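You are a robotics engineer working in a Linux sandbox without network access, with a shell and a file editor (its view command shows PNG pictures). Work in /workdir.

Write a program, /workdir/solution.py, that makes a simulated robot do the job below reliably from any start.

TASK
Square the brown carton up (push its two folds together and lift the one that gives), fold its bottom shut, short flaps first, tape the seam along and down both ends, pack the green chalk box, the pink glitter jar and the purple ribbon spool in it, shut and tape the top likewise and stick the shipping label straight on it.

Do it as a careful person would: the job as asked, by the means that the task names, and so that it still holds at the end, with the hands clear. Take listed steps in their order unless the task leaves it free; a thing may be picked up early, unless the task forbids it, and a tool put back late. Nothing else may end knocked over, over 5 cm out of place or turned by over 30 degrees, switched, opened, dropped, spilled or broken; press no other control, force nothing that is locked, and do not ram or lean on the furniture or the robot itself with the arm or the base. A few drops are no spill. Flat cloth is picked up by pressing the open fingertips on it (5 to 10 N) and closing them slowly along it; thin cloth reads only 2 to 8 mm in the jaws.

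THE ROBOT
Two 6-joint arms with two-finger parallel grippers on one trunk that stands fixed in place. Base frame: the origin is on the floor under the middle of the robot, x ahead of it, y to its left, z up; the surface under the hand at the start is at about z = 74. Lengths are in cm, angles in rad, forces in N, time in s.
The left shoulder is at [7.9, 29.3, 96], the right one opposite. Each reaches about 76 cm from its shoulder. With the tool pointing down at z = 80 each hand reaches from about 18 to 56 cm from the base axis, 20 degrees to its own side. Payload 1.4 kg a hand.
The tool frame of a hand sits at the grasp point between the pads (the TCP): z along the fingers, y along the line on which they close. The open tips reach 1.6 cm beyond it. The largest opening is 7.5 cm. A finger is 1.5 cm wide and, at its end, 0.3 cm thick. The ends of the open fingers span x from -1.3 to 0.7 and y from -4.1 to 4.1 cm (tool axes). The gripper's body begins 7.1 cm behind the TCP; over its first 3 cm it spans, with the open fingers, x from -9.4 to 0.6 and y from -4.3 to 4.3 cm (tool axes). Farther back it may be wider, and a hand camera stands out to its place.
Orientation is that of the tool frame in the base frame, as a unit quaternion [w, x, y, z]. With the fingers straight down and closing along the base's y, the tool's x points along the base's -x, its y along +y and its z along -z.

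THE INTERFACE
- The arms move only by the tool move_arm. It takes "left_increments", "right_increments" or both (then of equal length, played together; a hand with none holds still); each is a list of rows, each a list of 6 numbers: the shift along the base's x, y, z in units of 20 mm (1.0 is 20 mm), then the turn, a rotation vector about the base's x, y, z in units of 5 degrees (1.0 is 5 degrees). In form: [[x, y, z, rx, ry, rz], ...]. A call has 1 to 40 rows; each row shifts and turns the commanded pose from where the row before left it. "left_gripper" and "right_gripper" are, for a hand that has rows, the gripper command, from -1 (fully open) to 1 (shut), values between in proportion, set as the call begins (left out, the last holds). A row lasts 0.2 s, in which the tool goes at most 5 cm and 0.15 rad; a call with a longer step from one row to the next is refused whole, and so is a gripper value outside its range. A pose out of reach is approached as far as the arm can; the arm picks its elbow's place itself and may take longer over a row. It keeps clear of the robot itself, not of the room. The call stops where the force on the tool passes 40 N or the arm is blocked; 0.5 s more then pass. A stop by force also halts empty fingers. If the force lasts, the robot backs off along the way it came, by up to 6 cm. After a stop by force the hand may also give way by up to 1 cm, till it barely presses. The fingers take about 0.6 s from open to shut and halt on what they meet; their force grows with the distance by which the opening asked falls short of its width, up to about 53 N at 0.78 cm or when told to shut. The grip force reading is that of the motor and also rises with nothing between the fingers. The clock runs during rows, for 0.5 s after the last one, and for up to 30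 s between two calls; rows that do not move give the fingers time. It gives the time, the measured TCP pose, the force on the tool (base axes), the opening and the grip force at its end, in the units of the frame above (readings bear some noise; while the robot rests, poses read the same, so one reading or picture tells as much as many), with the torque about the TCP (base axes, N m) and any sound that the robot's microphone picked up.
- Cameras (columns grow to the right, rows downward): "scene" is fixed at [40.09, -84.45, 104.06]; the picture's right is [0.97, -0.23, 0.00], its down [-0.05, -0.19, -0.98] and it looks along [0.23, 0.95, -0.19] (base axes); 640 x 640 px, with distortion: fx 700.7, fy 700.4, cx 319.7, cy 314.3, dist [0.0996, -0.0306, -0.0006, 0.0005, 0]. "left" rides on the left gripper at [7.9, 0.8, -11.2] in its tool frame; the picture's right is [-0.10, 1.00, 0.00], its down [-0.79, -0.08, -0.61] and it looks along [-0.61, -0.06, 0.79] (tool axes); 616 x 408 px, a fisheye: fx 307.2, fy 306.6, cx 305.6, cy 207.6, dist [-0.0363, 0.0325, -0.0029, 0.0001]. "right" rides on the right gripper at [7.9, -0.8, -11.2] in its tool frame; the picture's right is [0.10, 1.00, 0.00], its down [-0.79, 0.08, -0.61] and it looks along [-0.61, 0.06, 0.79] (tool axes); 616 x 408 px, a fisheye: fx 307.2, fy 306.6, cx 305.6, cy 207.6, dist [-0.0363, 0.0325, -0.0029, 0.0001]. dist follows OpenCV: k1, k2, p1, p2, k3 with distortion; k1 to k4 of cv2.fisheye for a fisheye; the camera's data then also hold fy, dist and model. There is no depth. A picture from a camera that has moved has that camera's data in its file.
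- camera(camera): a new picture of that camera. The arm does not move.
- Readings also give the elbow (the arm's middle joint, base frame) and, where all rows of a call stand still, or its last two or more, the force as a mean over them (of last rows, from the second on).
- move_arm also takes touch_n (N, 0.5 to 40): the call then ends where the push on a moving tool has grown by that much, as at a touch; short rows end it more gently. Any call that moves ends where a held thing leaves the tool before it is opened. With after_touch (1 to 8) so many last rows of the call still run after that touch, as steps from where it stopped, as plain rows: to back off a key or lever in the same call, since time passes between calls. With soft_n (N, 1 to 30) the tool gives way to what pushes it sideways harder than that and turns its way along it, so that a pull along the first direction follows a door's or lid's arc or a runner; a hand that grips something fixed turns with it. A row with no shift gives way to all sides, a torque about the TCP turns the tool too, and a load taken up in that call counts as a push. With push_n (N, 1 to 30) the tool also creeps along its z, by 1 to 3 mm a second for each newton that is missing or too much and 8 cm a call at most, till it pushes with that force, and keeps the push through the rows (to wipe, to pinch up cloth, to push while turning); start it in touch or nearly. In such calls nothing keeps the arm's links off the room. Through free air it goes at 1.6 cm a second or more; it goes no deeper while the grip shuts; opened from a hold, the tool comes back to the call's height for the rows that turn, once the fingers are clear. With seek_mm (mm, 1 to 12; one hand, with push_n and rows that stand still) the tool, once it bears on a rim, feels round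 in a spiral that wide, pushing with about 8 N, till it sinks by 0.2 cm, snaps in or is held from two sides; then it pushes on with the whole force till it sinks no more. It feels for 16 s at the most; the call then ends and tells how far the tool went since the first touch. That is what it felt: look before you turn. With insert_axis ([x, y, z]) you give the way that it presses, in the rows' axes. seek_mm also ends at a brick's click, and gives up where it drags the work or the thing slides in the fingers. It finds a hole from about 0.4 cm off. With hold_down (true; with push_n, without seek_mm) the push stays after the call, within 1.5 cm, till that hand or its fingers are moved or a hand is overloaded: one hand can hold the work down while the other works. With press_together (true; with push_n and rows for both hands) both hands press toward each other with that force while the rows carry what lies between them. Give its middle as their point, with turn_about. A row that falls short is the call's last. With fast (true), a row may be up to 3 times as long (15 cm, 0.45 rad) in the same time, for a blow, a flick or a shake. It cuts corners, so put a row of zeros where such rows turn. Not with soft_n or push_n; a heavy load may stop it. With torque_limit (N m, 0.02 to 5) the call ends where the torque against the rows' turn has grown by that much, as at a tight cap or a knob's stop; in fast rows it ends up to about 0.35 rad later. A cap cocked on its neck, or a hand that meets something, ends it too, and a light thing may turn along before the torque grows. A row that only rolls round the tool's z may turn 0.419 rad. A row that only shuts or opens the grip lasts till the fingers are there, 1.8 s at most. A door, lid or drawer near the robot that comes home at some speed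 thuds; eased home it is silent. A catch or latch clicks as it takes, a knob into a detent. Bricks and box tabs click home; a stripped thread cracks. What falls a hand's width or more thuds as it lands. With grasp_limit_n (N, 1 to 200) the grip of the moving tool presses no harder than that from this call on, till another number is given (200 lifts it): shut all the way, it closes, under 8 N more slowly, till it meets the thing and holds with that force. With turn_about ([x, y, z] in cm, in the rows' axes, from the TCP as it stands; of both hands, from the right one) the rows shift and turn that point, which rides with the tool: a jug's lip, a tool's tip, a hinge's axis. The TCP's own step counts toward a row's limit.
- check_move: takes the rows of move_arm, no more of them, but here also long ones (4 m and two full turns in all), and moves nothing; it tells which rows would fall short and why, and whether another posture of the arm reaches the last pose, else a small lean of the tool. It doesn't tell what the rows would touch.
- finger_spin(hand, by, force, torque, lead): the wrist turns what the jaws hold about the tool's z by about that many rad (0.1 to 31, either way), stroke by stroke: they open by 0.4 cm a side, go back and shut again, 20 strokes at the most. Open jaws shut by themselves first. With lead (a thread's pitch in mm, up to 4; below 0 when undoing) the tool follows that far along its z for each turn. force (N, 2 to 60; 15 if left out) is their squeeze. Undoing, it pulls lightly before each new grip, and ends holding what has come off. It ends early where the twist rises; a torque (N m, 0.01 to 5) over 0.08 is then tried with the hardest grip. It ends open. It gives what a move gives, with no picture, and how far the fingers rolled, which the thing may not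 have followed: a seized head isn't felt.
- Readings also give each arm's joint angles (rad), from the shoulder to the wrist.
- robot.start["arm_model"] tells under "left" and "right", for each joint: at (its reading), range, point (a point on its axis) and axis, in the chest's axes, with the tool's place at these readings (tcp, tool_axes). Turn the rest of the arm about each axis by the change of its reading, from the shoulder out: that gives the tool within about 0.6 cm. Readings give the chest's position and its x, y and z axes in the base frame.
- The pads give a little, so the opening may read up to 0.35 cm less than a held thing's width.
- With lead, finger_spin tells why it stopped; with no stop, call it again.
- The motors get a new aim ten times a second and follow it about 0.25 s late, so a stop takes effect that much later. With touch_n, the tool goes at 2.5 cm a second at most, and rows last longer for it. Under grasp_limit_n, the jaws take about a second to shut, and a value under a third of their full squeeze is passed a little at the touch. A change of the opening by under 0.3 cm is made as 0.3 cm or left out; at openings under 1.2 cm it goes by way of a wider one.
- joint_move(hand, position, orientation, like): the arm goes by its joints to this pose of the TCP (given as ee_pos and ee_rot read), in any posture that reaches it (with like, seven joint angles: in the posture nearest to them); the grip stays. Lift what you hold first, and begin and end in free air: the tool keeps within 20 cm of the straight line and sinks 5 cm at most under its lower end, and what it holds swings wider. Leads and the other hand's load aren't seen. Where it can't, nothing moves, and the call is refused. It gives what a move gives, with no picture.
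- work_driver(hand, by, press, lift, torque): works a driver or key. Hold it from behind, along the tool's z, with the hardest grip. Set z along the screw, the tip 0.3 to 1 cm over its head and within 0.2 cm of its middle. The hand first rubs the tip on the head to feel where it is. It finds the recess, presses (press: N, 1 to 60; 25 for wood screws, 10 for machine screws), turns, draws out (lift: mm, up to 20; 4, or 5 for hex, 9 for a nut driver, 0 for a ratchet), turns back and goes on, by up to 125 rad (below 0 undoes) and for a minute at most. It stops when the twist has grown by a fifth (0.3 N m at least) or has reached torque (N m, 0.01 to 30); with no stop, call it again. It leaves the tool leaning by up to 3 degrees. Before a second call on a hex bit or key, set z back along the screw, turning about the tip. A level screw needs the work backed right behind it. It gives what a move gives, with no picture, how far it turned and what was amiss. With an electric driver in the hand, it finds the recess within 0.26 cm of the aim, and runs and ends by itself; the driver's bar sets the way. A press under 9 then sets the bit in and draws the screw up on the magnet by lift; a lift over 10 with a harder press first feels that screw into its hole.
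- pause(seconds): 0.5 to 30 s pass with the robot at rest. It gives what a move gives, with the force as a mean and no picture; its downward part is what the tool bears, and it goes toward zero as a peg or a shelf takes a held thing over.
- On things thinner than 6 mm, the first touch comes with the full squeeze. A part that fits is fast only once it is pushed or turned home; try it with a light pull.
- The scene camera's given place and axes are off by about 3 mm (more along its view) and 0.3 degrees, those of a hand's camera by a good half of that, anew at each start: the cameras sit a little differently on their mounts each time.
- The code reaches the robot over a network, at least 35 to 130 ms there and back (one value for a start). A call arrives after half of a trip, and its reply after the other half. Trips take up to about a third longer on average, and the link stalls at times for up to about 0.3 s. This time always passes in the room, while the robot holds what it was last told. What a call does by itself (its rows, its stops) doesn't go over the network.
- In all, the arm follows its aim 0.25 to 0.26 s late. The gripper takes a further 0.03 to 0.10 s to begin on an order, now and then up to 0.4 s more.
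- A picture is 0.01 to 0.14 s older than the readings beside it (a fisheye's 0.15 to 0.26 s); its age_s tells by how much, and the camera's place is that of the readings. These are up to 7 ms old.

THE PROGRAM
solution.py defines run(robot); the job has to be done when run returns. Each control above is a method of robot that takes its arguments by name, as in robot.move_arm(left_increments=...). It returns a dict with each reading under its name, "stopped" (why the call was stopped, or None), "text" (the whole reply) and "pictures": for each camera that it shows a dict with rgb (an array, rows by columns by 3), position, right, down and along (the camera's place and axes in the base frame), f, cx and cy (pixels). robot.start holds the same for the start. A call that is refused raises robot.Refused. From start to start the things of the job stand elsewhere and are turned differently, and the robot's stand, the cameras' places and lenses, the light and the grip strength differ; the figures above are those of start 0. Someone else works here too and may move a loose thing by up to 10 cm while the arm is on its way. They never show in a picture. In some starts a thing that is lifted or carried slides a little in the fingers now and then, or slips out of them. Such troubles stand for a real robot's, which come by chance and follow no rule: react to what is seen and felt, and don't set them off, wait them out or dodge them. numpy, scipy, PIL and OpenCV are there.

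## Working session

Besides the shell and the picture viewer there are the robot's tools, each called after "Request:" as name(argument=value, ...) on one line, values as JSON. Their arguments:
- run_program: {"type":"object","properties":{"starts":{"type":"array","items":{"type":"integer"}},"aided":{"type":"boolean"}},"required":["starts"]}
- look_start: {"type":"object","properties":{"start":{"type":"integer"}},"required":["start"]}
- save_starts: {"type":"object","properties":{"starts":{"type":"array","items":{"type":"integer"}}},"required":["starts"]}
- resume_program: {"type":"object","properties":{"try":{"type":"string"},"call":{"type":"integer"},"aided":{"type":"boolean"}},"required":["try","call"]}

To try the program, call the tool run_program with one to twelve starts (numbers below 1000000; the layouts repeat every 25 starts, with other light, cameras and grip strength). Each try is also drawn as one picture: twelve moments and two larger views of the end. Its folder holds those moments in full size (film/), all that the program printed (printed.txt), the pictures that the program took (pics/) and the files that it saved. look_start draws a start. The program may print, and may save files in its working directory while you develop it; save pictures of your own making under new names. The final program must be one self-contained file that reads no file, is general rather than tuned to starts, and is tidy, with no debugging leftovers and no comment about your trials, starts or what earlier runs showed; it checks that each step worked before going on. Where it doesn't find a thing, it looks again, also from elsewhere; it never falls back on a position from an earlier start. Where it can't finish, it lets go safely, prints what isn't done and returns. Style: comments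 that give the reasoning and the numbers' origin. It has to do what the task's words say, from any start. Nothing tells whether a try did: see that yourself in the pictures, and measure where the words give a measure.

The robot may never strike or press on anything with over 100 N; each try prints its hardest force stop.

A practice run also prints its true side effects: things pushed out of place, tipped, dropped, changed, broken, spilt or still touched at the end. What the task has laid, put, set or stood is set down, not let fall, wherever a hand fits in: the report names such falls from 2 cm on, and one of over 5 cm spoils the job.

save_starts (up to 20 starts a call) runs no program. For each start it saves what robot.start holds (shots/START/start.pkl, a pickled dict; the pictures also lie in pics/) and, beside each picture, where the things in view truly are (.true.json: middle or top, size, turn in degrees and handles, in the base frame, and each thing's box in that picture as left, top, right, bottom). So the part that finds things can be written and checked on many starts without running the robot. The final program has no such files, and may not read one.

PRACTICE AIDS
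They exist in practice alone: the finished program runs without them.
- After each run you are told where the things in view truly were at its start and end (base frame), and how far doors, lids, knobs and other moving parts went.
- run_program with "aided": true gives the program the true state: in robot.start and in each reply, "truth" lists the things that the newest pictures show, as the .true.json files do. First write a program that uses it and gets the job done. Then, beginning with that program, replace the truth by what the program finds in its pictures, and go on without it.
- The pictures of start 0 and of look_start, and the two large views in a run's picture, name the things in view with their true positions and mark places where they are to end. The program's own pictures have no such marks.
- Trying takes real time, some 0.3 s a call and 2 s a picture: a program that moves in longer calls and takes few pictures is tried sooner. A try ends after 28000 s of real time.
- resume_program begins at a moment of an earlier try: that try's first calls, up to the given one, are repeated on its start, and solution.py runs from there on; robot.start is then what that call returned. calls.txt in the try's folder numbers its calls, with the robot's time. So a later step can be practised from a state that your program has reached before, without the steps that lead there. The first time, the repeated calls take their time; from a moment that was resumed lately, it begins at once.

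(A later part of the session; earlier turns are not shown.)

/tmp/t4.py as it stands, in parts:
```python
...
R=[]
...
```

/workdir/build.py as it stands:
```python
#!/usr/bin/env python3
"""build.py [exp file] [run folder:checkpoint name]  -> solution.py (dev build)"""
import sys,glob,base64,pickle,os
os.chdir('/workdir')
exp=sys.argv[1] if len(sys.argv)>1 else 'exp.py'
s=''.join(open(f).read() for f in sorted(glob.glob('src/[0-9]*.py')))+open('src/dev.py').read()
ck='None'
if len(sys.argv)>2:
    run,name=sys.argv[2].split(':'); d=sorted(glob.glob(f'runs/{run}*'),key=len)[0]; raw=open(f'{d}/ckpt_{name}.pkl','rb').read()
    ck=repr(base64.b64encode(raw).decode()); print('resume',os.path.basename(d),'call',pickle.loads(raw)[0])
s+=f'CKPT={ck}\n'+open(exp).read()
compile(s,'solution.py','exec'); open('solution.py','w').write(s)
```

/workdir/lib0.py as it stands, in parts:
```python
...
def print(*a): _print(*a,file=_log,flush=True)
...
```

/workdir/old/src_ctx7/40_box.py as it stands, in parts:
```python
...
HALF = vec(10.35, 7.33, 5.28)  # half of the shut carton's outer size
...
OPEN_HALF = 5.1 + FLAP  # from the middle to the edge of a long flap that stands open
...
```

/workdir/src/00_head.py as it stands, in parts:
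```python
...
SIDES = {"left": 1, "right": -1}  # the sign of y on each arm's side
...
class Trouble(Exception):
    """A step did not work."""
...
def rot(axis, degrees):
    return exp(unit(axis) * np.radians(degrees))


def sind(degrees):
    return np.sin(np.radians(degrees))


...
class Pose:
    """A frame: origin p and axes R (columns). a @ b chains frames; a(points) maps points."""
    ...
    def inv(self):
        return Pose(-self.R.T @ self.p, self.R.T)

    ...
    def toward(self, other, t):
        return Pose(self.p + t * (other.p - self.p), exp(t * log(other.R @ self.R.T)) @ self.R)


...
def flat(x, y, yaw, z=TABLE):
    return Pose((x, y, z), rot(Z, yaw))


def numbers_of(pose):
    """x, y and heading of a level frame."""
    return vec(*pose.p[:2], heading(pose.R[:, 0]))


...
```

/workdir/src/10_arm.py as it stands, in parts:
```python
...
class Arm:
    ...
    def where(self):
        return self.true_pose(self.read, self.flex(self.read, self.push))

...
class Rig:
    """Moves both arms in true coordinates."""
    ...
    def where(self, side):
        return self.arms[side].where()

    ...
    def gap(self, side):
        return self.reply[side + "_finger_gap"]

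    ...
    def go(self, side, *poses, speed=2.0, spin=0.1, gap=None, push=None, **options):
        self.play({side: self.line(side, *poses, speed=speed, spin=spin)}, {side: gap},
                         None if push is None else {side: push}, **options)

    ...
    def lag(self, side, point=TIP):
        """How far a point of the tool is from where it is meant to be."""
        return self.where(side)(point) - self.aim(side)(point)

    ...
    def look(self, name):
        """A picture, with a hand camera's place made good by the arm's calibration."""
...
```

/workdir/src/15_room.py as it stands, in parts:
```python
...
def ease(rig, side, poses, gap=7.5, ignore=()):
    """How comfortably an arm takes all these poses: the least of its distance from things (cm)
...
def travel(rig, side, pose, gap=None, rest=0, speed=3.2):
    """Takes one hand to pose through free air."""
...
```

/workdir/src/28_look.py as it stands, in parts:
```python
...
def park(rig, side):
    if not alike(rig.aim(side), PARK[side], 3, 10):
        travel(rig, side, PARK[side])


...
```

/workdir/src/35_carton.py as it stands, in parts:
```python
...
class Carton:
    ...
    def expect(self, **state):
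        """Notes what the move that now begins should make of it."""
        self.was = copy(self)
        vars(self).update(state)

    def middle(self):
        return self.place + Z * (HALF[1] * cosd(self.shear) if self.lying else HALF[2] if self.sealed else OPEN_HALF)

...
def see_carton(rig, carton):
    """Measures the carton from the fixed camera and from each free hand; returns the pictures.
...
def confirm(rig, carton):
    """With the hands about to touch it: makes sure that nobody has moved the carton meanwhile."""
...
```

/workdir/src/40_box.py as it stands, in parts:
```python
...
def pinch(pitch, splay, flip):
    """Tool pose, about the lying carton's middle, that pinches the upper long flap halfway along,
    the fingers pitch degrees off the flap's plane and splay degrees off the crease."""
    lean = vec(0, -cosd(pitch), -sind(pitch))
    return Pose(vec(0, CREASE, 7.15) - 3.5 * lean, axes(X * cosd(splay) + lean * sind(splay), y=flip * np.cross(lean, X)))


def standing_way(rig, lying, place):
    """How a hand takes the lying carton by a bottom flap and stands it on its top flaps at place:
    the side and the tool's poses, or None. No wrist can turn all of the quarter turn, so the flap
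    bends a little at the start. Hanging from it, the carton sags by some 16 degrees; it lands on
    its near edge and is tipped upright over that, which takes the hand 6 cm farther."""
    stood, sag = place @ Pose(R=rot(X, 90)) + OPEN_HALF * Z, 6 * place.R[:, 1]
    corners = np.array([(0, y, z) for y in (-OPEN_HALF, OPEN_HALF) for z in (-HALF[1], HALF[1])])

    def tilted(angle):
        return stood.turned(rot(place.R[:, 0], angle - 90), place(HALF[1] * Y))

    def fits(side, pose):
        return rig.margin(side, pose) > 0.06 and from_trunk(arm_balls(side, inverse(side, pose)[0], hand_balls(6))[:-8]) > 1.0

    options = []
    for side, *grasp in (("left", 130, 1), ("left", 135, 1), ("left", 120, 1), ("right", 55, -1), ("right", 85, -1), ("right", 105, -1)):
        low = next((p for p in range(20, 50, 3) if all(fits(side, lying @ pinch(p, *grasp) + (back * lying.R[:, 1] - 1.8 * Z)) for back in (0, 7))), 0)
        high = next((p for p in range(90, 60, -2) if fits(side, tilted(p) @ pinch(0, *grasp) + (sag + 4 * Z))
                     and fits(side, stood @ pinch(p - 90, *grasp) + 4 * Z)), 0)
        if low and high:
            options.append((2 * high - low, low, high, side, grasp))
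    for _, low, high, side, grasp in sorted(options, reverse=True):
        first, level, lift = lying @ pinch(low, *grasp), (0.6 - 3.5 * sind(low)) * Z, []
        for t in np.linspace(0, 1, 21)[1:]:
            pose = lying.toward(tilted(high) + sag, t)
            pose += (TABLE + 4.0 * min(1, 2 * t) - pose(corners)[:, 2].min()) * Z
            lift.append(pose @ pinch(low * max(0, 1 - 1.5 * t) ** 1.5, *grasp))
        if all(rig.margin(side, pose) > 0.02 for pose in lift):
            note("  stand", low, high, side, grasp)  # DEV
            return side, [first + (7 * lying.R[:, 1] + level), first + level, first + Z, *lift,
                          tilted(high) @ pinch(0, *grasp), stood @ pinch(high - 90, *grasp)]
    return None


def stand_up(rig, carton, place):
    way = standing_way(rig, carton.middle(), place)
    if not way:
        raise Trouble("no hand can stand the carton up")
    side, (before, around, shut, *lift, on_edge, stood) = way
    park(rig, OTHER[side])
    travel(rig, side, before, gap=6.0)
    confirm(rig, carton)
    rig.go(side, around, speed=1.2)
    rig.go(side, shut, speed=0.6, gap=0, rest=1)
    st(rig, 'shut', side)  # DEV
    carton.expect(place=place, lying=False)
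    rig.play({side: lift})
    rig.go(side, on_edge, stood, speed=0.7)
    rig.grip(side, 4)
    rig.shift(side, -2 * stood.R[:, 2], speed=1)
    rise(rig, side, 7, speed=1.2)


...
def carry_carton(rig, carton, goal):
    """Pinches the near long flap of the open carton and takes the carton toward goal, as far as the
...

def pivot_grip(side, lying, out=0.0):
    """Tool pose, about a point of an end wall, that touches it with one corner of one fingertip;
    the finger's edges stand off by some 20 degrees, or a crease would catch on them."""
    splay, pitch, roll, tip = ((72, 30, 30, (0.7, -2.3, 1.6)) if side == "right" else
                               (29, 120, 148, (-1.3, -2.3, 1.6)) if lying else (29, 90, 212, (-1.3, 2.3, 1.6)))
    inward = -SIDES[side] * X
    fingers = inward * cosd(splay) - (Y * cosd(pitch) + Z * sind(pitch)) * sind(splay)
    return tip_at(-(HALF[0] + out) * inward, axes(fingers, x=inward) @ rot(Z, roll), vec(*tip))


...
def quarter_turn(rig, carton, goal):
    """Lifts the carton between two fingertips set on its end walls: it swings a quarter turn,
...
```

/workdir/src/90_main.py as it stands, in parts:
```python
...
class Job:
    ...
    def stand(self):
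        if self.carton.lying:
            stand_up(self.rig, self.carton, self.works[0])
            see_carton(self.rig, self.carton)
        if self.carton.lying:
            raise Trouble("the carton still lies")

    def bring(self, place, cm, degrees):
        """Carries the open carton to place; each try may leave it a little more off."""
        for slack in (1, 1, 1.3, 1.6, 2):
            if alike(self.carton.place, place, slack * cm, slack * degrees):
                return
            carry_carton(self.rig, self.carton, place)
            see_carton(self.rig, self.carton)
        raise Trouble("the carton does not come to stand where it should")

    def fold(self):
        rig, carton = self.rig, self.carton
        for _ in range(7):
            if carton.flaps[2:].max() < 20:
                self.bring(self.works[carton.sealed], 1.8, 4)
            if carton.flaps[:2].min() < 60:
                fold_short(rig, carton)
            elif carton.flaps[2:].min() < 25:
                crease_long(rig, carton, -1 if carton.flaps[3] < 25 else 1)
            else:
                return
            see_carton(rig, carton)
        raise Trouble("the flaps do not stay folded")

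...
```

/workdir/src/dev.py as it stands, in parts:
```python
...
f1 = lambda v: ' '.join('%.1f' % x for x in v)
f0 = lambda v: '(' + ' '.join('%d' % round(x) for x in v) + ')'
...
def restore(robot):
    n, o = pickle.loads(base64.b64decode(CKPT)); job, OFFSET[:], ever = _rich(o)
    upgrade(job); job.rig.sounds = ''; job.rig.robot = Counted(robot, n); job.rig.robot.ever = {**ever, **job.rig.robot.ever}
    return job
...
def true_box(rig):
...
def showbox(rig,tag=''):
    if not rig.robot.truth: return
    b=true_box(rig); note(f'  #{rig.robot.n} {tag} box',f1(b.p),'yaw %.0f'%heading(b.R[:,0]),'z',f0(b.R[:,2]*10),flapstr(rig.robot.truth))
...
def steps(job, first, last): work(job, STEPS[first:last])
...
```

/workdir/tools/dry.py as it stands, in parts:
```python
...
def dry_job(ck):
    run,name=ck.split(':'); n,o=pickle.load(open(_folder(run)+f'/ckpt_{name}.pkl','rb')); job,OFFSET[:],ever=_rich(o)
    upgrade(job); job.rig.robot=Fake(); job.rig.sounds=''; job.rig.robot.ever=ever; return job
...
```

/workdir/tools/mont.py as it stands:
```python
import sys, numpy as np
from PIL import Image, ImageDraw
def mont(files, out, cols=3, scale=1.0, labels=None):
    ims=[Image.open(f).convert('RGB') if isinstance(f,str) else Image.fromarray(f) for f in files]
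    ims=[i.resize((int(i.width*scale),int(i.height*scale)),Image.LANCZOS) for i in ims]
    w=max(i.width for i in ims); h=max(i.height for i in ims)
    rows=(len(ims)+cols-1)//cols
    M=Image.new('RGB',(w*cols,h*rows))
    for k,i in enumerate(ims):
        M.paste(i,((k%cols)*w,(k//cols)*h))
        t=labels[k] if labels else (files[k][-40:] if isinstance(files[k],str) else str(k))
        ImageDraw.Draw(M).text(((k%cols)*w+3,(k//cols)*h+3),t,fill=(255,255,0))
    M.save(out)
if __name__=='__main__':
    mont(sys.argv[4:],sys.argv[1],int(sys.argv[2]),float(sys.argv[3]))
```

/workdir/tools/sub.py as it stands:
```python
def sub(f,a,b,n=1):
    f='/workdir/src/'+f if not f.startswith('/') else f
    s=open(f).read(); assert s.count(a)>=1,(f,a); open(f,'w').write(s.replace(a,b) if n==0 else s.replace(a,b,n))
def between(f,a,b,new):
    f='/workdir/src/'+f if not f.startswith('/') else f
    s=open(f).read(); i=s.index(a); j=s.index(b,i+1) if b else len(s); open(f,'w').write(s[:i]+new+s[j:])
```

```bash
cd /workdir; cat > /tmp/e.py <<'EOF'
exec(open('/workdir/tools/sub.py').read())
sub('40_box.py','''def pivot_grip(side, lying, out=0.0):''','''def slide_carton(rig, carton, goal):
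    """Pinches the upper flap of the lying carton and slides it toward goal, as far as a wrist can turn."""
    def poses(pitch, *grasp):
        grip = Pose(HALF[1] * Z) @ pinch(pitch, *grasp)
        around = grip + (0.6 - 3.5 * sind(pitch)) * Z
        return [way[0] @ (around + 7 * Y), way[0] @ around, *(pose @ grip + 0.8 * Z for pose in way), way[-1] @ around, way[-1] @ (around + 7 * Y)]

    for side in SIDES:
        park(rig, side)
    for part in (1, 0.6, 0.35):
        way = [carton.place.toward(goal, t) for t in np.linspace(0, part, 4)]
        options = [(side, poses(*grasp)) for grasp in product((25, 35, 45), range(30, 151, 15), (1, -1)) for side in SIDES]
        side, path = max(options, key=lambda option: min(1.2, ease(rig, *option, 6, ["carton"])))
        if ease(rig, side, path, 6, ["carton"]) > 0.3:
            break
    else:
        raise Trouble("no hand can reach the lying carton's flap")
    note("  slide", side, part, ease(rig, side, path, 6, ["carton"]), numbers_of(goal))  # DEV
    before, around, shut, *slide, free, after = path
    travel(rig, side, before, gap=6.0)
    confirm(rig, carton)
    rig.go(side, around, speed=1.2)
    rig.go(side, shut, speed=0.6, gap=0, rest=1)
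    carton.expect(place=way[-1])
    rig.go(side, *slide, speed=1.0, spin=0.07, rest=1)
    rig.go(side, free, speed=0.6, gap=6.0, rest=1)
    rig.go(side, after, speed=1.2)


def pivot_grip(side, lying, out=0.0):''')
sub('90_main.py','''        if self.carton.lying:
            stand_up(self.rig, self.carton, self.works[0])
            see_carton(self.rig, self.carton)
        if self.carton.lying:
''','''        rig, carton = self.rig, self.carton
        if carton.lying:
            if not standing_way(rig, carton.middle(), self.works[0]):
                self.bring(self.works[0], 2.5, 10)
            stand_up(rig, carton, self.works[0])
            see_carton(rig, carton)
        if carton.lying:
''')
sub('90_main.py','''        """Carries the open carton to place; each try may leave it a little more off."""''','''        """Takes the open carton to place; each try may leave it a little more off."""''')
sub('90_main.py','''            carry_carton(self.rig, self.carton, place)
''','''            (slide_carton if self.carton.lying else carry_carton)(self.rig, self.carton, place)
''')
sub('90_main.py','''does not come to stand where it should''','''does not come to where it should be''')
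sub('90_main.py','''        rig, carton = self.rig, self.carton
        for _ in range(5):
            if carton.sealed and not carton.lying:
                return
            # After its first quarter turn its middle lies 3 cm beyond the work place, to end there.
            quarter_turn(rig, carton, self.works[0] @ Pose(-3 * Y * (not carton.lying)))
''','''        rig, carton = self.rig, self.carton
        halfway = self.works[0] @ Pose(-3 * Y)  # it lies 3 cm beyond the work place, so as to end there
        for _ in range(5):
            if carton.sealed and not carton.lying:
                return
            if carton.lying:
                self.bring(halfway, 3.5, 10)
            quarter_turn(rig, carton, self.works[0] if carton.lying else halfway)
''')
EOF
python3 /tmp/e.py; ./build.py; cat > /tmp/t.py <<'EOF'
exec(open('/workdir/tools/dry.py').read())
job=dry_job('098_start121:3'); rig=job.rig
print(numbers_of(job.works[0]))
for x,y,yaw in product((42.5,46.5,50.5),(-19,-13,-7),(134,140)):
    w=flat(x,y,yaw); out=''
    for d in (Pose(),Pose(2.5*X),Pose(-2.5*X),Pose(2.5*Y),Pose(-2.5*Y),Pose(R=rot(Z,10)),Pose(R=rot(Z,-10))):
        note=lambda *a: None
        r=standing_way(rig,w@d+HALF[1]*Z,w); out+=r[0][0] if r else '-'
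    print(x,y,yaw,out)
EOF
python3 /tmp/t.py; grep -h "SEE.* L " runs/098_start1*/log.txt | grep -v "B 0,0\|B 0,-\|B -,0" | cut -c1-60 | head -20; grep -h "place to fold" runs/098_start104/log.txt
```

```text
[ 46.5 -13.  137. ]
42.5 -19 134 -------
42.5 -19 140 -------
42.5 -13 134 ----l--
42.5 -13 140 -------
42.5 -7 134 lll-lll
42.5 -7 140 lll-l-l
46.5 -19 134 -------
46.5 -19 140 -------
46.5 -13 134 ll--l-l
46.5 -13 140 ------l
46.5 -7 134 lllllll
46.5 -7 140 lllll-l
50.5 -19 134 -------
50.5 -19 140 -------
50.5 -13 134 rrr-r-r
50.5 -13 140 -------
50.5 -7 134 lllllrl
50.5 -7 140 llrllrl
  #371 SEE 48.7 -10.5 135.6 L sh -1 (0 0 0 0) q 0.93 | err 0
  #533 SEE 49.7 -12.0 136.8 L sh -1 (0 0 10 0) q 0.93 | err 
  #361 SEE 49.7 -17.6 134.4 L sh -2 (0 0 0 15) q 0.82 | err 
  #358 SEE 49.4 -10.4 136.0 L sh -3 (0 5 5 0) q 0.95 | err 0
  #321 SEE 39.9 -21.1 135.4 L sh -2 (0 0 0 0) q 0.92 | err 0
  #336 SEE 39.8 -21.5 133.4 L sh -1 (0 0 5 0) q 0.94 | err 0
  #351 SEE 39.8 -21.5 133.3 L sh -1 (0 0 5 0) q 0.94 | err 0
  #365 SEE 39.8 -21.4 134.4 L sh -1 (0 0 10 0) q 0.94 | err 
  #394 SEE 49.1 -11.6 136.0 L sh -3 (0 0 0 0) q 0.94 | err 0
  #383 SEE 49.2 -8.1 136.5 L sh -2 (0 0 0 0) q 0.93 | err -0
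  #392 SEE 49.3 -10.0 136.2 L sh -3 (0 0 0 0) q 0.94 | err 0
  #573 SEE 50.1 -15.4 142.0 L sh -3 (0 0 0 0) q 0.94 | err 0
  #291 SEE 48.7 -9.0 138.2 L sh -3 (0 0 0 0) q 0.95 | err 0.
  place to fold and tape [ 46.5 -13.  137. ] 1.12
  place to fold and tape [ 50. -16. 137.] 1.16
```

```bash
cd /workdir; grep -h "place to fold" runs/09[3-8]_start1*/log.txt | sed -n '1~2p' | sort | uniq -c; cat > /tmp/t.py <<'EOF'
exec(open('/workdir/tools/dry.py').read())
import time
job=dry_job('098_start121:3'); rig=job.rig
note=lambda *a: None
t=time.time()
for w in (flat(46.5,-13,137),flat(47.5,-17.5,137)):
  print(numbers_of(w), 'y from -16 to 12')
  for x in (42,45,48,51,54):
    print(x, ' | '.join(''.join((lambda r:r[0][0] if r else '-')(standing_way(rig,flat(x,y,yaw)+HALF[1]*Z,w)) for y in range(-16,13,4)) for yaw in (70,80,90,100,110,120)))
print(time.time()-t)
EOF
python3 /tmp/t.py
```

```text
      1   place to fold and tape [ 46.5 -11.5 137. ] 0.99
      1   place to fold and tape [ 46.5 -11.5 137. ] 1.16
      2   place to fold and tape [ 46.5 -13.  137. ] 1.04
     13   place to fold and tape [ 46.5 -13.  137. ] 1.12
     16   place to fold and tape [ 46.5 -13.  137. ] 1.2
      2   place to fold and tape [ 46.5 -14.5 137. ] 1.07
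      1   place to fold and tape [ 46.5 -16.  137. ] 0.95
      2   place to fold and tape [ 46.5 -16.  137. ] 1.03
      1   place to fold and tape [ 47.5 -13.  137. ] 1.17
      2   place to fold and tape [ 47.5 -14.5 137. ] 0.99
      1   place to fold and tape [ 50.5 -13.  137. ] 1.08
[ 46.5 -13.  137. ] y from -16 to 12
42 llll---l | llllr--- | lllllrr- | llllllr- | lllllllr | --llllll
45 llllllll | llllr--- | lllllrr- | llllllrr | llllllll | llllllll
48 llllllll | llllrlll | lllllrr- | llllllrr | llllllll | llllllll
51 llllllll | llllllll | llllllrl | lllllllr | llllllll | llllllll
54 llllllll | llllllll | llllllll | llllllll | llllllll | llllllll
[ 47.5 -17.5 137. ] y from -16 to 12
42 rrr----- | rrrrr--- | rrrrrrr- | rrrrrrr- | -rrrrrrr | --rrrrrr
45 rrr----- | rrrrr--- | rrrrrrr- | rrrrrrrr | -rrrrrrr | --rrrrrr
48 rrr----- | rrrrr--- | rrrrrrr- | rrrrrrrr | rrrrrrrr | -rrrrrrr
51 rrr----- | rrrrr--- | rrrrrrr- | rrrrrrrr | rrrrrrrr | rrrrrrrr
54 rrr----- | rrrrr--- | rrrrrrr- | rrrrrrrr | rrrrrrrr | rrrrrrrr
51.339165449142456
```

```bash
cd /workdir; cat > /tmp/t.py <<'EOF'
exec(open('/workdir/tools/dry.py').read())
job=dry_job('098_start121:3'); rig=job.rig
note=lambda *a: None
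for x,y,yaw in ((46.5,-11.5,137),(46.5,-13,137),(46.5,-14.5,137),(46.5,-16,137),(47.5,-17.5,137),(50.5,-13,137),(45.5,-10,134),(46.5,-13,140)):
  w=flat(x,y,yaw); out=''
  for turn in (-30,-40):
    out+=' '
    for d in (Pose(),Pose(2.5*X),Pose(-2.5*X),Pose(2.5*Y),Pose(-2.5*Y),Pose(R=rot(Z,10)),Pose(R=rot(Z,-10))):
        r=standing_way(rig,w@Pose(R=rot(Z,turn))@d+HALF[1]*Z,w); out+=r[0][0] if r else '-'
  print(x,y,yaw,out)
EOF
python3 /tmp/t.py
```

```text
46.5 -11.5 137  lllllll lllllll
46.5 -13 137  lllllll lllllll
46.5 -14.5 137  lllllll lllllll
46.5 -16 137  lllll-l lllllll
47.5 -17.5 137  rr--r-r rrrrrrr
50.5 -13 137  rrrrrrr rrrrrrr
45.5 -10 134  lllllll lllllll
46.5 -13 140  lllllll lllllll
```

```bash
cd /workdir; cat > /tmp/e.py <<'EOF'
exec(open('/workdir/tools/sub.py').read())
sub('90_main.py','''                self.bring(self.works[0], 2.5, 10)
            stand_up''','''                self.bring(self.works[0] @ Pose(R=rot(Z, -40)), 2.5, 10)  # there its flaps face the robot
            stand_up''')
EOF
python3 /tmp/e.py; cat > exp.py <<'EOF'
def experiment(robot):
    job=restore(robot); steps(job,3,5)
EOF
./build.py exp.py 098_start121:3; LAST=4 python3 tools/dryrun.py 098_start121:3 | cut -c1-200; LAST=7 python3 tools/dryrun.py 098_start104:6 | cut -c1-200
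```

```text
resume 098_start121 call 141
== 098_start121:3
-- stand it up 0
  slide right 1 1.85 [ 46.5 -13.   97. ]
  stand 26 90 left [135, 1]
time 2 rows 223
== 098_start104:6
-- turn it over 0
time 2 rows 220
```

Request:
resume_program(try="098_start121", call=141, aided=true)

```text
start 121: the program ran to its end; ended at 670 s after 171 calls; force stops 0; side effects: none; picture: runs/100_start121/film.png
truly, at the start (base frame, cm): brown carton middle [49.4, -13.1, 74.2], turned -99.0 degrees; green chalk box middle [36.9, 4.6, 75.2], turned 36.0 degrees; brown carton inside top [45.0, -12.4, 81.3], turned -99.0 degrees; pink glitter jar middle [32.5, -6.3, 75.8], turned 153.0 degrees; purple ribbon spool middle [51.0, 6.9, 75.4], turned -62.0 degrees; shipping label middle [64.7, 2.7, 81.5], turned -64.0 degrees; brown carton back bottom flap middle [38.7, -25.5, 75.1], turned to 0.0 degrees (shut 90.0, open 0.0); brown carton left bottom flap middle [41.7, -8.8, 74.8], turned to 0.0 degrees (shut 90.0, open 0.0); brown carton front bottom flap middle [40.9, -11.7, 74.2], turned to 0.0 degrees (shut 90.0, open 0.0); brown carton right bottom flap middle [38.6, -28.6, 74.4], turned to -0.0 degrees (shut 90.0, open 0.0); brown carton back wall middle [47.2, -26.9, 75.1], turned to 178.0 degrees (shut 90.0, open 0.0); brown carton left wall middle [49.9, -10.1, 74.8], turned to 2.0 degrees (shut 90.0, open 0.0); brown carton back top flap middle [55.8, -28.2, 75.1], turned to 0.0 degrees (shut 90.0, open 0.0); brown carton left top flap middle [58.0, -11.4, 74.8], turned to 0.0 degrees (shut 90.0, open 0.0); brown carton front top flap middle [57.9, -14.4, 74.2], turned to 0.0 degrees (shut 90.0, open 0.0); label feeder middle [67.6, 4.2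, 77.7], turned -64.0 degrees
truly, at the end (base frame, cm): brown carton middle [41.6, -19.7, 86.1], turned -45.0 degrees; green chalk box middle [33.2, 27.6, 75.2], turned -1.0 degrees; brown carton inside top [46.7, -14.7, 90.6], turned -45.0 degrees; pink glitter jar middle [39.0, 19.3, 75.8], turned 179.0 degrees; purple ribbon spool middle [45.3, 27.3, 75.4], turned 18.0 degrees; shipping label middle [64.7, 2.7, 81.5], turned -64.0 degrees; brown carton front bottom flap middle [43.2, -18.1, 93.9], turned to 40.5 degrees (shut 90.0, open 0.0); brown carton left bottom flap middle [42.1, -10.2, 90.9], turned to 88.7 degrees (shut 90.0, open 0.0); brown carton left wall middle [39.7, -7.5, 86.1], turned to 88.5 degrees (shut 90.0, open 0.0); brown carton right bottom flap middle [51.5, -19.5, 91.0], turned to 87.3 degrees (shut 90.0, open 0.0); brown carton back bottom flap middle [50.5, -11.5, 93.9], turned to 40.0 degrees (shut 90.0, open 0.0); brown carton right wall middle [54.0, -22.1, 86.1], turned to 88.5 degrees (shut 90.0, open 0.0); brown carton left top flap middle [39.8, -7.6, 77.9], turned to 1.3 degrees (shut 90.0, open 0.0); brown carton back wall middle [52.1, -9.9, 86.1], turned to 91.5 degrees (shut 90.0, open 0.0); brown carton front top flap middle [41.6, -19.7, 77.5], turned to 0.4 degrees (shut 90.0, open 0.0); brown carton right top flap middle [54.0, -22.1, 77.9], turned to -0.9 degrees (shut 90.0, open 0.0)
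truly, parts that move: brown carton back bottom flap turns from 90 (shut) to 0 (open) degrees: 0 at the start, -24.2 to 76 on the way, 40 at the end; brown carton left bottom flap turns from 90 (shut) to 0 (open) degrees: 0 at the start, 0 to 147.4 on the way, 88.7 at the end; brown carton front bottom flap turns from 90 (shut) to 0 (open) degrees: 0 at the start, -1.5 to 75.7 on the way, 40.5 at the end; brown carton right bottom flap turns from 90 (shut) to 0 (open) degrees: -0 at the start, -4.3 to 145.1 on the way, 87.3 at the end; brown carton back wall turns from 90 (shut) to 0 (open) degrees: 178 at the start, 45 to 178 on the way, 91.5 at the end; brown carton left wall turns from 90 (shut) to 0 (open) degrees: 2 at the start, 2 to 135 on the way, 88.5 at the end; brown carton back top flap turns from 90 (shut) to 0 (open) degrees: 0 at the start, -0.3 to 1.9 on the way, 1.2 at the end; brown carton left top flap turns from 90 (shut) to 0 (open) degrees: 0 at the start, 0 to 5.6 on the way, 1.3 at the end
Could not stand it up: the carton does not come to where it should be
The carton is packed, taped and labelled.
```

```bash
cd /workdir; cut -c1-200 runs/100_start121/log.txt | head -50
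```

```text
  slide right 1 1.85 [ 46.5 -13.   97. ]
  #155 SEE 45.3 -9.2 106.7 L sh 14 (0 0 0 -10) q 0.91 | err 0.8 0.3 -0.1 -1 wall 71.4 B 0,0,0,-10 T 0,0,-,0
  slide right 1 2.82 [ 46.5 -13.   97. ]
  #169 SEE 50.1 -6.1 101.5 L sh 6 (-5 5 0 -10) q 0.92 | err 0.2 0.1 0.0 -0 wall 82.0 B 0,1,1,-6 T 0,-,-,0
  slide right 1 2.95 [ 46.5 -13.   97. ]
  #183 SEE 47.8 -5.6 110.8 L sh -3 (-5 5 0 -10) q 0.92 | err 0.2 0.0 0.1 1 wall 92.3 B 0,0,0,-5 T 1,-,-,0
  slide right 1 2.95 [ 46.5 -13.   97. ]
  #197 SEE 54.1 -18.2 100.9 L sh -3 (-5 5 0 -5) q 0.92 | err 0.4 0.3 0.1 -2 wall 92.3 B 0,0,1,-1 T 1,-1,-,0
  slide right 1 2.3 [ 46.5 -13.   97. ]
  #211 SEE 54.3 -15.4 101.9 L sh -2 (-5 5 0 -5) q 0.92 | err 0.5 0.2 0.1 -2 wall 92.3 B 0,-1,1,-1 T -,-1,-,0
TROUBLE the carton does not come to where it should be ['bring:raise Trouble("the carton does not come ']
  #219 SEE 54.3 -15.1 101.9 L sh -2 (-5 15 5 -5) q 0.92 | err 0.2 0.2 0.1 -2 wall 92.3 B 0,-1,1,-1 T 2,-1,-,0
  stand 20 90 left [135, 1]
  stand 20 90 left [135, 1]
  confirm [ 1.  -1.7 -3.3] 0.94 0.87
#224 shut l tip 47.4 -18.0 90.3 lag 0.1 -0.2 -0.0 (1 -1 0) F (2 -3 -3) g 0.25
  #234 SEE 44.5 -13.7 134.6 S sh 2 (-5 0 0 -5) q 0.96 | err 0.3 -0.1 0.0 2 wall 87.5 B 0,-1,1,-2 T 1,-1,1,2
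CKPT 4 234 516.6
===== 4 fold its bottom
  #247 SEE 46.7 -13.9 136.4 S sh 4 (0 0 0 -5) q 0.95 | err 0.4 0.0 0.0 -1 wall 86.4 B 0,-1,0,-2 T 1,-,1,1
  confirm [ 1.  -2.  -0.1] 0.97 0.91
#251 astride l tip 38.7 -7.1 97.7 lag -0.2 -0.1 -0.1 (0 0 0) F (0 0 1) g 5.95
#251 astride r tip 54.4 -21.1 96.1 lag -0.0 0.0 -0.2 (0 1 0) F (5 1 2) g 5.95
  #253 9 behind 0.2 -0.1 F 3.2 2.8 box 46.5 -14.0 86.1 yaw 136 z (0 0 -10) wall 87.2 B 9,11,0,-2 T 1,-1,1,-
  #254 22 behind 0.5 0.6 F 3.7 3.6 box 46.5 -14.0 86.1 yaw 136 z (0 0 -10) wall 87.4 B 18,14,0,-2 T 1,-1,1,-
  #255 35 behind 0.3 1.1 F 4.1 4.8 box 46.5 -14.0 86.1 yaw 136 z (0 0 -10) wall 87.4 B 33,21,0,-2 T 1,-1,1,-
  #256 35 behind 0.2 0.4 F 4.3 5.3 box 46.5 -14.1 86.1 yaw 135 z (0 0 -10) wall 87.8 B 35,30,0,-2 T 1,-1,1,-
  #257 45 behind 0.1 0.1 F 4.4 5.5 box 46.5 -14.1 86.1 yaw 135 z (0 0 -10) wall 87.8 B 45,44,0,-2 T 1,-1,1,-
  #258 58 behind 0.3 -0.5 F 4.7 4.9 box 46.5 -14.1 86.1 yaw 135 z (0 0 -10) wall 88.2 B 56,65,0,-2 T 1,-1,1,-
  #259 75 behind 0.6 -0.4 F 5.5 4.4 box 46.7 -14.4 86.1 yaw 135 z (0 0 -10) wall 90.4 B 70,82,-1,-2 T 1,-1,1,-
  #260 105 behind -0.5 -0.7 F 4.8 3.5 box 46.7 -14.4 86.1 yaw 135 z (0 0 -10) wall 90.5 B 124,114,-2,-2 T 1,-1,1,-
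  #261 138 behind 0.3 -0.6 F 5.1 2.7 box 46.6 -14.4 86.1 yaw 137 z (0 0 -10) wall 89.0 B 147,145,-2,-2 T 1,-1,1,-
  #269 SEE 45.4 -14.7 134.4 S sh 0 (85 90 0 -5) q 0.91 | err 0.2 -0.1 0.0 1 wall 88.3 B 89,87,-1,-2 T 1,-1,0,-
  #282 SEE 46.5 -13.7 136.6 S sh 2 (85 90 0 -5) q 0.94 | err 0.4 -0.0 0.0 -0 wall 87.9 B 89,87,0,-2 T 1,-,0,1
  confirm [ 1.  -1.8 -0.5] 0.97 0.91
#287 shut l tip 46.4 -3.4 96.1 lag -0.1 -0.1 -0.1 (0 0 0) F (-3 2 0) g 0.26
  #289  box 46.0 -13.6 86.2 yaw 136 z (0 0 -10) wall 88.3 B 89,89,0,76 T 1,-,0,1
  #297 SEE 46.4 -13.7 135.9 S sh 2 (85 90 0 40) q 0.94 | err 0.3 0.3 0.0 0 wall 88.5 B 89,87,0,41 T 1,-,1,0
  confirm [ 1.  -2.2  0.6] 0.96 0.9
#302 shut l tip 35.8 -13.6 96.2 lag -0.1 -0.1 -0.1 (0 0 0) F (-2 2 0) g 0.25
  #304  box 46.0 -13.6 86.2 yaw 134 z (0 0 -10) wall 88.5 B 89,88,76,40 T 1,-,1,1
  #312 SEE 46.4 -13.9 135.3 S sh 2 (85 90 40 40) q 0.94 | err 0.3 0.1 0.0 -1 wall 88.5 B 89,87,40,40 T 1,-1,0,-
CKPT 5 312 669.5
===== 5 tape its bottom
```

```bash
cd /workdir; sed -n '140,160p' runs/100_start121/calls.txt | cut -c1-200; ls runs/100_start121/film runs/100_start121/pics | head -60
```

```text
140 290.2 s camera
141 290.3 s camera
142 293.4 s move_arm
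143 297.0 s move_arm
144 304.6 s move_arm
145 304.6 s camera
146 306.4 s move_arm
147 308.0 s move_arm
148 313.0 s move_arm
149 314.6 s move_arm
150 316.3 s move_arm
151 320.9 s move_arm
152 320.9 s camera
153 322.9 s move_arm
154 322.9 s camera
155 323.0 s camera
156 331.6 s move_arm
157 335.5 s move_arm
158 340.6 s move_arm
159 340.6 s camera
160 342.4 s move_arm
runs/100_start121/film:
00_0s.png
01_41s.png
02_110s.png
03_140s.png
04_207s.png
05_305s.png
06_378s.png
07_466s.png
08_553s.png
09_595s.png
10_641s.png
11_670s.png

runs/100_start121/pics:
168_scene.json
168_scene.png
172_scene.json
172_scene.png
180_left.json
180_left.png
182_right.json
182_right.png
183_scene.json
183_scene.png
188_scene.json
188_scene.png
195_left.json
195_left.png
197_right.json
197_right.png
198_scene.json
198_scene.png
203_scene.json
203_scene.png
210_left.json
210_left.png
212_right.json
212_right.png
213_scene.json
213_scene.png
217_scene.json
217_scene.png
224_left.json
224_left.png
226_right.json
226_right.png
227_scene.json
227_scene.png
231_scene.json
231_scene.png
238_left.json
238_left.png
240_right.json
240_right.png
241_scene.json
241_scene.png
246_left.json
246_left.png
248_right.json
```

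View /workdir/runs/100_start121/film.png

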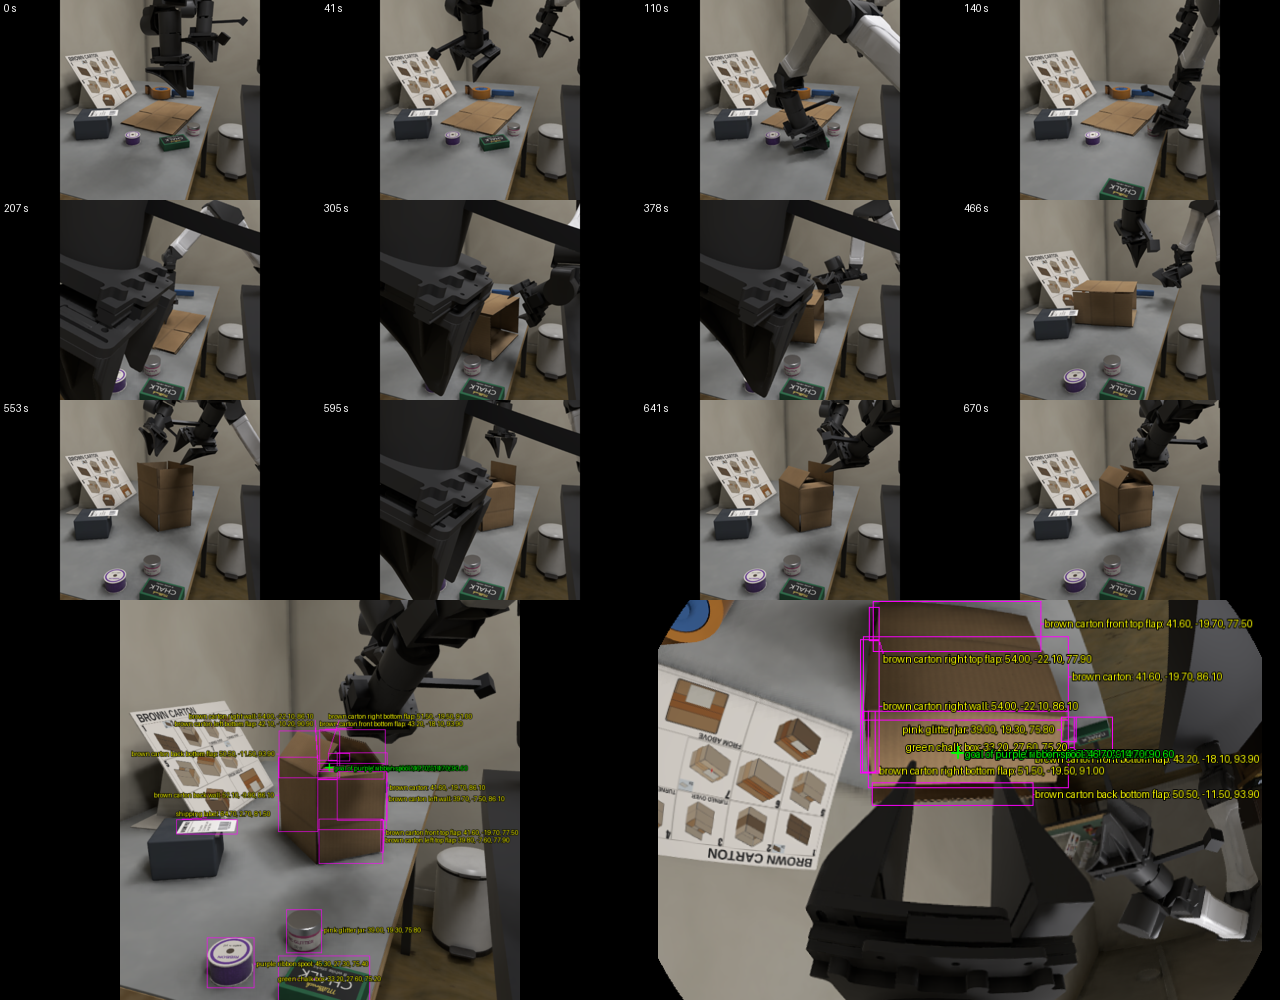

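```bash
cd /workdir; cat > exp.py <<'EOF'
def experiment(robot):
    job=restore(robot); rig=job.rig
    go=Rig.go
    def go2(self,side,*p,**k):
        go(self,side,*p,**k); rig.look("scene"); showbox(rig); b=true_box(rig); w=b.inv()@rig.where(side); note('     tcp in box',f1(w.p),'x',f0(10*w.R[:,0]),'z',f0(10*w.R[:,2]),'lag',f1(rig.lag(side)),'gap',rig.gap(side))
    Rig.go=go2
    slide_carton(rig,job.carton,job.works[0]@Pose(R=rot(Z,-40)))
EOF
./build.py exp.py 098_start121:3
```

```text
resume 098_start121 call 141
```

Request:
resume_program(try="098_start121", call=141, aided=true)

```text
start 121: the program ran to its end; ended at 316 s after 14 calls; force stops 0; side effects: none; picture: runs/101_start121/film.png
truly, at the start (base frame, cm): brown carton middle [49.4, -13.1, 74.2], turned -99.0 degrees; green chalk box middle [36.9, 4.6, 75.2], turned 36.0 degrees; brown carton inside top [45.0, -12.4, 81.3], turned -99.0 degrees; pink glitter jar middle [32.5, -6.3, 75.8], turned 153.0 degrees; purple ribbon spool middle [51.0, 6.9, 75.4], turned -62.0 degrees; shipping label middle [64.7, 2.7, 81.5], turned -64.0 degrees; brown carton back bottom flap middle [38.7, -25.5, 75.1], turned to 0.0 degrees (shut 90.0, open 0.0); brown carton left bottom flap middle [41.7, -8.8, 74.8], turned to 0.0 degrees (shut 90.0, open 0.0); brown carton front bottom flap middle [40.9, -11.7, 74.2], turned to 0.0 degrees (shut 90.0, open 0.0); brown carton right bottom flap middle [38.6, -28.6, 74.4], turned to -0.0 degrees (shut 90.0, open 0.0); brown carton back wall middle [47.2, -26.9, 75.1], turned to 178.0 degrees (shut 90.0, open 0.0); brown carton left wall middle [49.9, -10.1, 74.8], turned to 2.0 degrees (shut 90.0, open 0.0); brown carton back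 top flap middle [55.8, -28.2, 75.1], turned to 0.0 degrees (shut 90.0, open 0.0); brown carton left top flap middle [58.0, -11.4, 74.8], turned to 0.0 degrees (shut 90.0, open 0.0); brown carton front top flap middle [57.9, -14.4, 74.2], turned to 0.0 degrees (shut 90.0, open 0.0); label feeder middle [67.6, 4.2, 77.7], turned -64.0 degrees
truly, at the end (base frame, cm): brown carton middle [44.9, -7.4, 74.2], turned -74.0 degrees; green chalk box middle [33.2, 27.6, 75.2], turned -1.0 degrees; brown carton inside top [40.6, -8.6, 81.3], turned -74.0 degrees; pink glitter jar middle [39.0, 19.3, 75.8], turned 179.0 degrees; purple ribbon spool middle [45.3, 27.3, 75.4], turned 18.0 degrees; brown carton back bottom flap middle [37.8, -14.1, 88.4], turned to -10.3 degrees (shut 90.0, open 0.0); brown carton right bottom flap middle [40.3, -21.6, 80.9], turned to -0.0 degrees (shut 90.0, open 0.0); brown carton back wall middle [46.1, -11.7, 87.8], turned to 108.7 degrees (shut 90.0, open 0.0); brown carton left bottom flap middle [34.8, -2.0, 81.1], turned to -0.0 degrees (shut 90.0, open 0.0); brown carton front bottom flap middle [36.6, -9.8, 74.2], turned to 0.5 degrees (shut 90.0, open 0.0); brown carton right wall middle [48.2, -19.4, 80.9], turned to 71.3 degrees (shut 90.0, open 0.0); brown carton left wall middle [42.7, 0.2, 81.1], turned to 71.3 degrees (shut 90.0, open 0.0); brown carton back top flap middle [54.4, -9.4, 87.8], turned to 0.0 degrees (shut 90.0, open 0.0); brown carton right top flap middle [56.2, -17.1, 80.9], turned to 0.3 degrees (shut 90.0, open 0.0); brown carton left top flap middle [50.6, 2.5, 81.1], turned to -0.1 degrees (shut 90.0, open 0.0); brown carton front top flap middle [53.2, -5.1, 74.3], turned to 1.3 degrees (shut 90.0,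 open 0.0)
truly, parts that move: brown carton back bottom flap turns from 90 (shut) to 0 (open) degrees: 0 at the start, -24.7 to 0 on the way, -10.3 at the end; brown carton left bottom flap turns from 90 (shut) to 0 (open) degrees: 0 at the start, 0 to 0 on the way, -0 at the end; brown carton front bottom flap turns from 90 (shut) to 0 (open) degrees: 0 at the start, 0 to 0.5 on the way, 0.5 at the end; brown carton right bottom flap turns from 90 (shut) to 0 (open) degrees: -0 at the start, -0 to -0 on the way, -0 at the end; brown carton back wall turns from 90 (shut) to 0 (open) degrees: 178 at the start, 87.7 to 178 on the way, 108.7 at the end; brown carton left wall turns from 90 (shut) to 0 (open) degrees: 2 at the start, 2 to 92.3 on the way, 71.3 at the end; brown carton back top flap turns from 90 (shut) to 0 (open) degrees: 0 at the start, 0 to 0 on the way, 0 at the end; brown carton left top flap turns from 90 (shut) to 0 (open) degrees: 0 at the start, -0.1 to 0 on the way, -0.1 at the end
```

```bash
cd /workdir; cut -c1-200 runs/101_start121/log.txt | head -50; rm -f view/a.png; python3 tools/mont.py view/a.png 3 0.65 runs/101_start121/pics/*scene.png
```

```text
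  slide right 1 1.85 [ 46.5 -13.   97. ]
  #147  box 43.9 2.7 81.4 yaw 77 z (10 -2 0) wall 92.3 B 0,0,0,0 T 0,0,0,0
     tcp in box -0.2 7.5 -8.0 x (-10 0 0) z (0 -6 8) lag -0.1 -0.2 -0.3 gap 6.01
  #149  box 43.4 2.8 82.1 yaw 76 z (10 -2 -1) wall 90.2 B 0,0,0,-25 T 0,0,4,0
     tcp in box -0.4 8.6 -8.0 x (-10 0 0) z (0 -5 9) lag 0.4 -0.3 0.3 gap 0.26
  #151  box 43.9 -8.3 82.8 yaw 96 z (10 1 -3) wall 53.3 B 0,0,0,-16 T 0,0,4,0
     tcp in box -4.8 6.7 -8.0 x (-10 0 0) z (0 -3 10) lag 0.2 0.2 0.3 gap 0.25
  #153  box 44.7 -8.5 81.0 yaw 106 z (10 3 0) wall 71.3 B 0,0,0,-10 T 0,0,1,0
     tcp in box -3.7 7.9 -7.5 x (-10 0 -2) z (-1 -6 8) lag -0.1 -0.1 -0.2 gap 5.98
  #155  box 44.7 -8.5 81.0 yaw 106 z (10 3 0) wall 71.3 B 0,0,0,-10 T 0,0,1,0
     tcp in box -2.7 8.2 -14.3 x (-10 0 -2) z (-1 -6 8) lag 0.1 -0.2 0.1 gap 5.98
```

View /workdir/view/a.png

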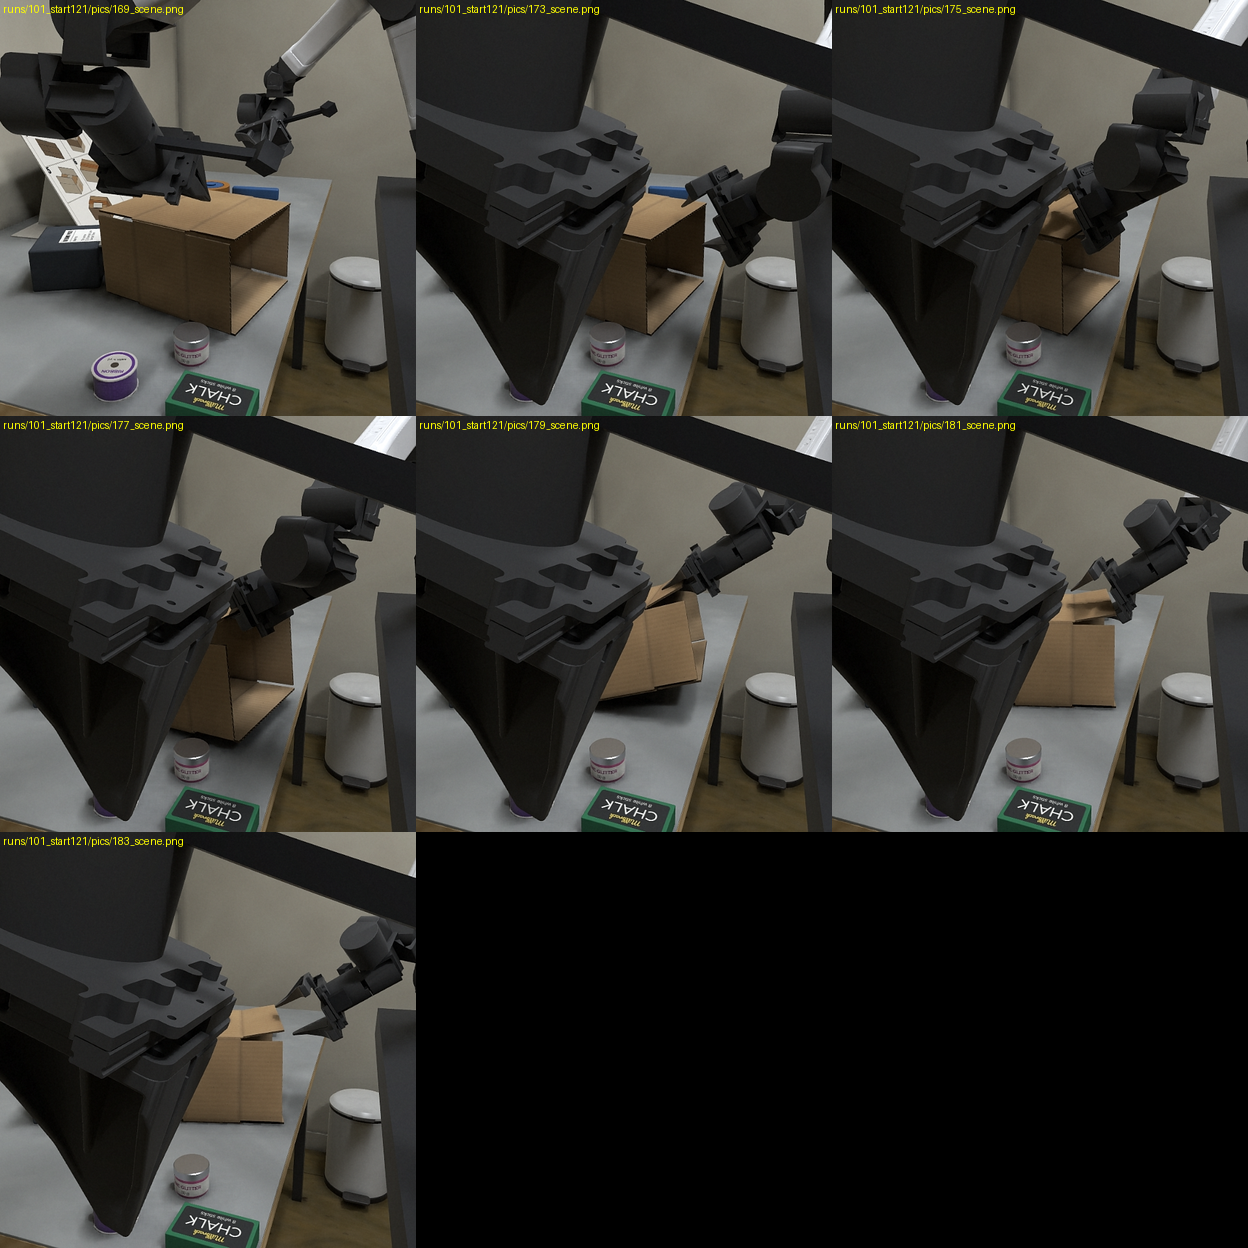

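```bash
cd /workdir; cat > /tmp/t.py <<'EOF'
exec(open('/workdir/tools/dry.py').read())
import time,inspect
job=dry_job('098_start121:3'); rig=job.rig
print(numbers_of(job.packing))
note=lambda *a: None
src=open('/workdir/src/40_box.py').read(); src=src[src.index('def standing_way'):src.index('def stand_up')]
old='(("left", 130, 1), ("left", 135, 1), ("left", 120, 1), ("right", 55, -1), ("right", 85, -1), ("right", 105, -1))'
exec(src.replace('def standing_way','def wide').replace(old,'GR').replace('return side, [first','return (side,*grasp), [first').replace('OPEN_HALF * Z','H * Z').replace('(-OPEN_HALF, OPEN_HALF)','(-H, OPEN_HALF)'))
GR0=eval(old); GRW=[(s,sp,f) for s in SIDES for sp in range(30,151,15) for f in (1,-1)]
places=[job.works[0].toward(job.packing,t) for t in (0,0.33,0.67,1)]
from collections import Counter
for H,xs,ys,yaws in ((OPEN_HALF,(40,43,46),range(-12,13,6),(65,77,90,110)),(HALF[2],(36,39,42,46,52),range(-28,-3,6),(120,135,150))):
  cnt=Counter()
  for x in xs:
    row=[]
    for yaw in yaws:
      o=''
      for y in ys:
        c='-'
        for GR,marks in ((GR0,'0123'),(GRW,'abcd')):
          k=next(((k,r) for k,w in enumerate(places) if (r:=wide(rig,flat(x,y,yaw)+HALF[1]*Z,w))),None)
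          if k is not None: c=marks[k[0]]; cnt[k[1][0]]+=1; break
        o+=c
      row.append(o)
    print(x,' | '.join(row),flush=True)
  print(cnt)
EOF
time python3 /tmp/t.py
```

```text
[36. -4. 50.]
40 0011b | 00111 | 00011 | 00000
43 00001 | 00011 | 00001 | 00000
46 00001 | 00011 | 00001 | 00000
Counter({('left', 135, 1): 39, ('right', 55, -1): 12, ('right', 105, -1): 5, ('left', 130, 1): 2, ('right', 30, -1): 1, ('right', 85, -1): 1})
36 a-bbb | aaaaa | aaaaa
39 abba0 | aaaa1 | aaaa0
42 aaa00 | aaa00 | aaaa0
46 aa000 | aaa00 | aaaa0
52 a0000 | aaa00 | aaaa0
Counter({('left', 135, 1): 13, ('right', 90, 1): 9, ('right', 105, 1): 9, ('right', 60, 1): 7, ('right', 120, 1): 7, ('right', 75, 1): 5, ('right', 135, 1): 5, ('right', 105, -1): 4, ('right', 30, 1): 3, ('left', 130, 1): 3, ('right', 45, 1): 2, ('right', 135, -1): 2, ('right', 150, -1): 2, ('right', 120, -1): 1, ('left', 120, 1): 1, ('left', 150, 1): 1})
real	1m0.242s
user	1m0.012s
sys	0m0.089s
```

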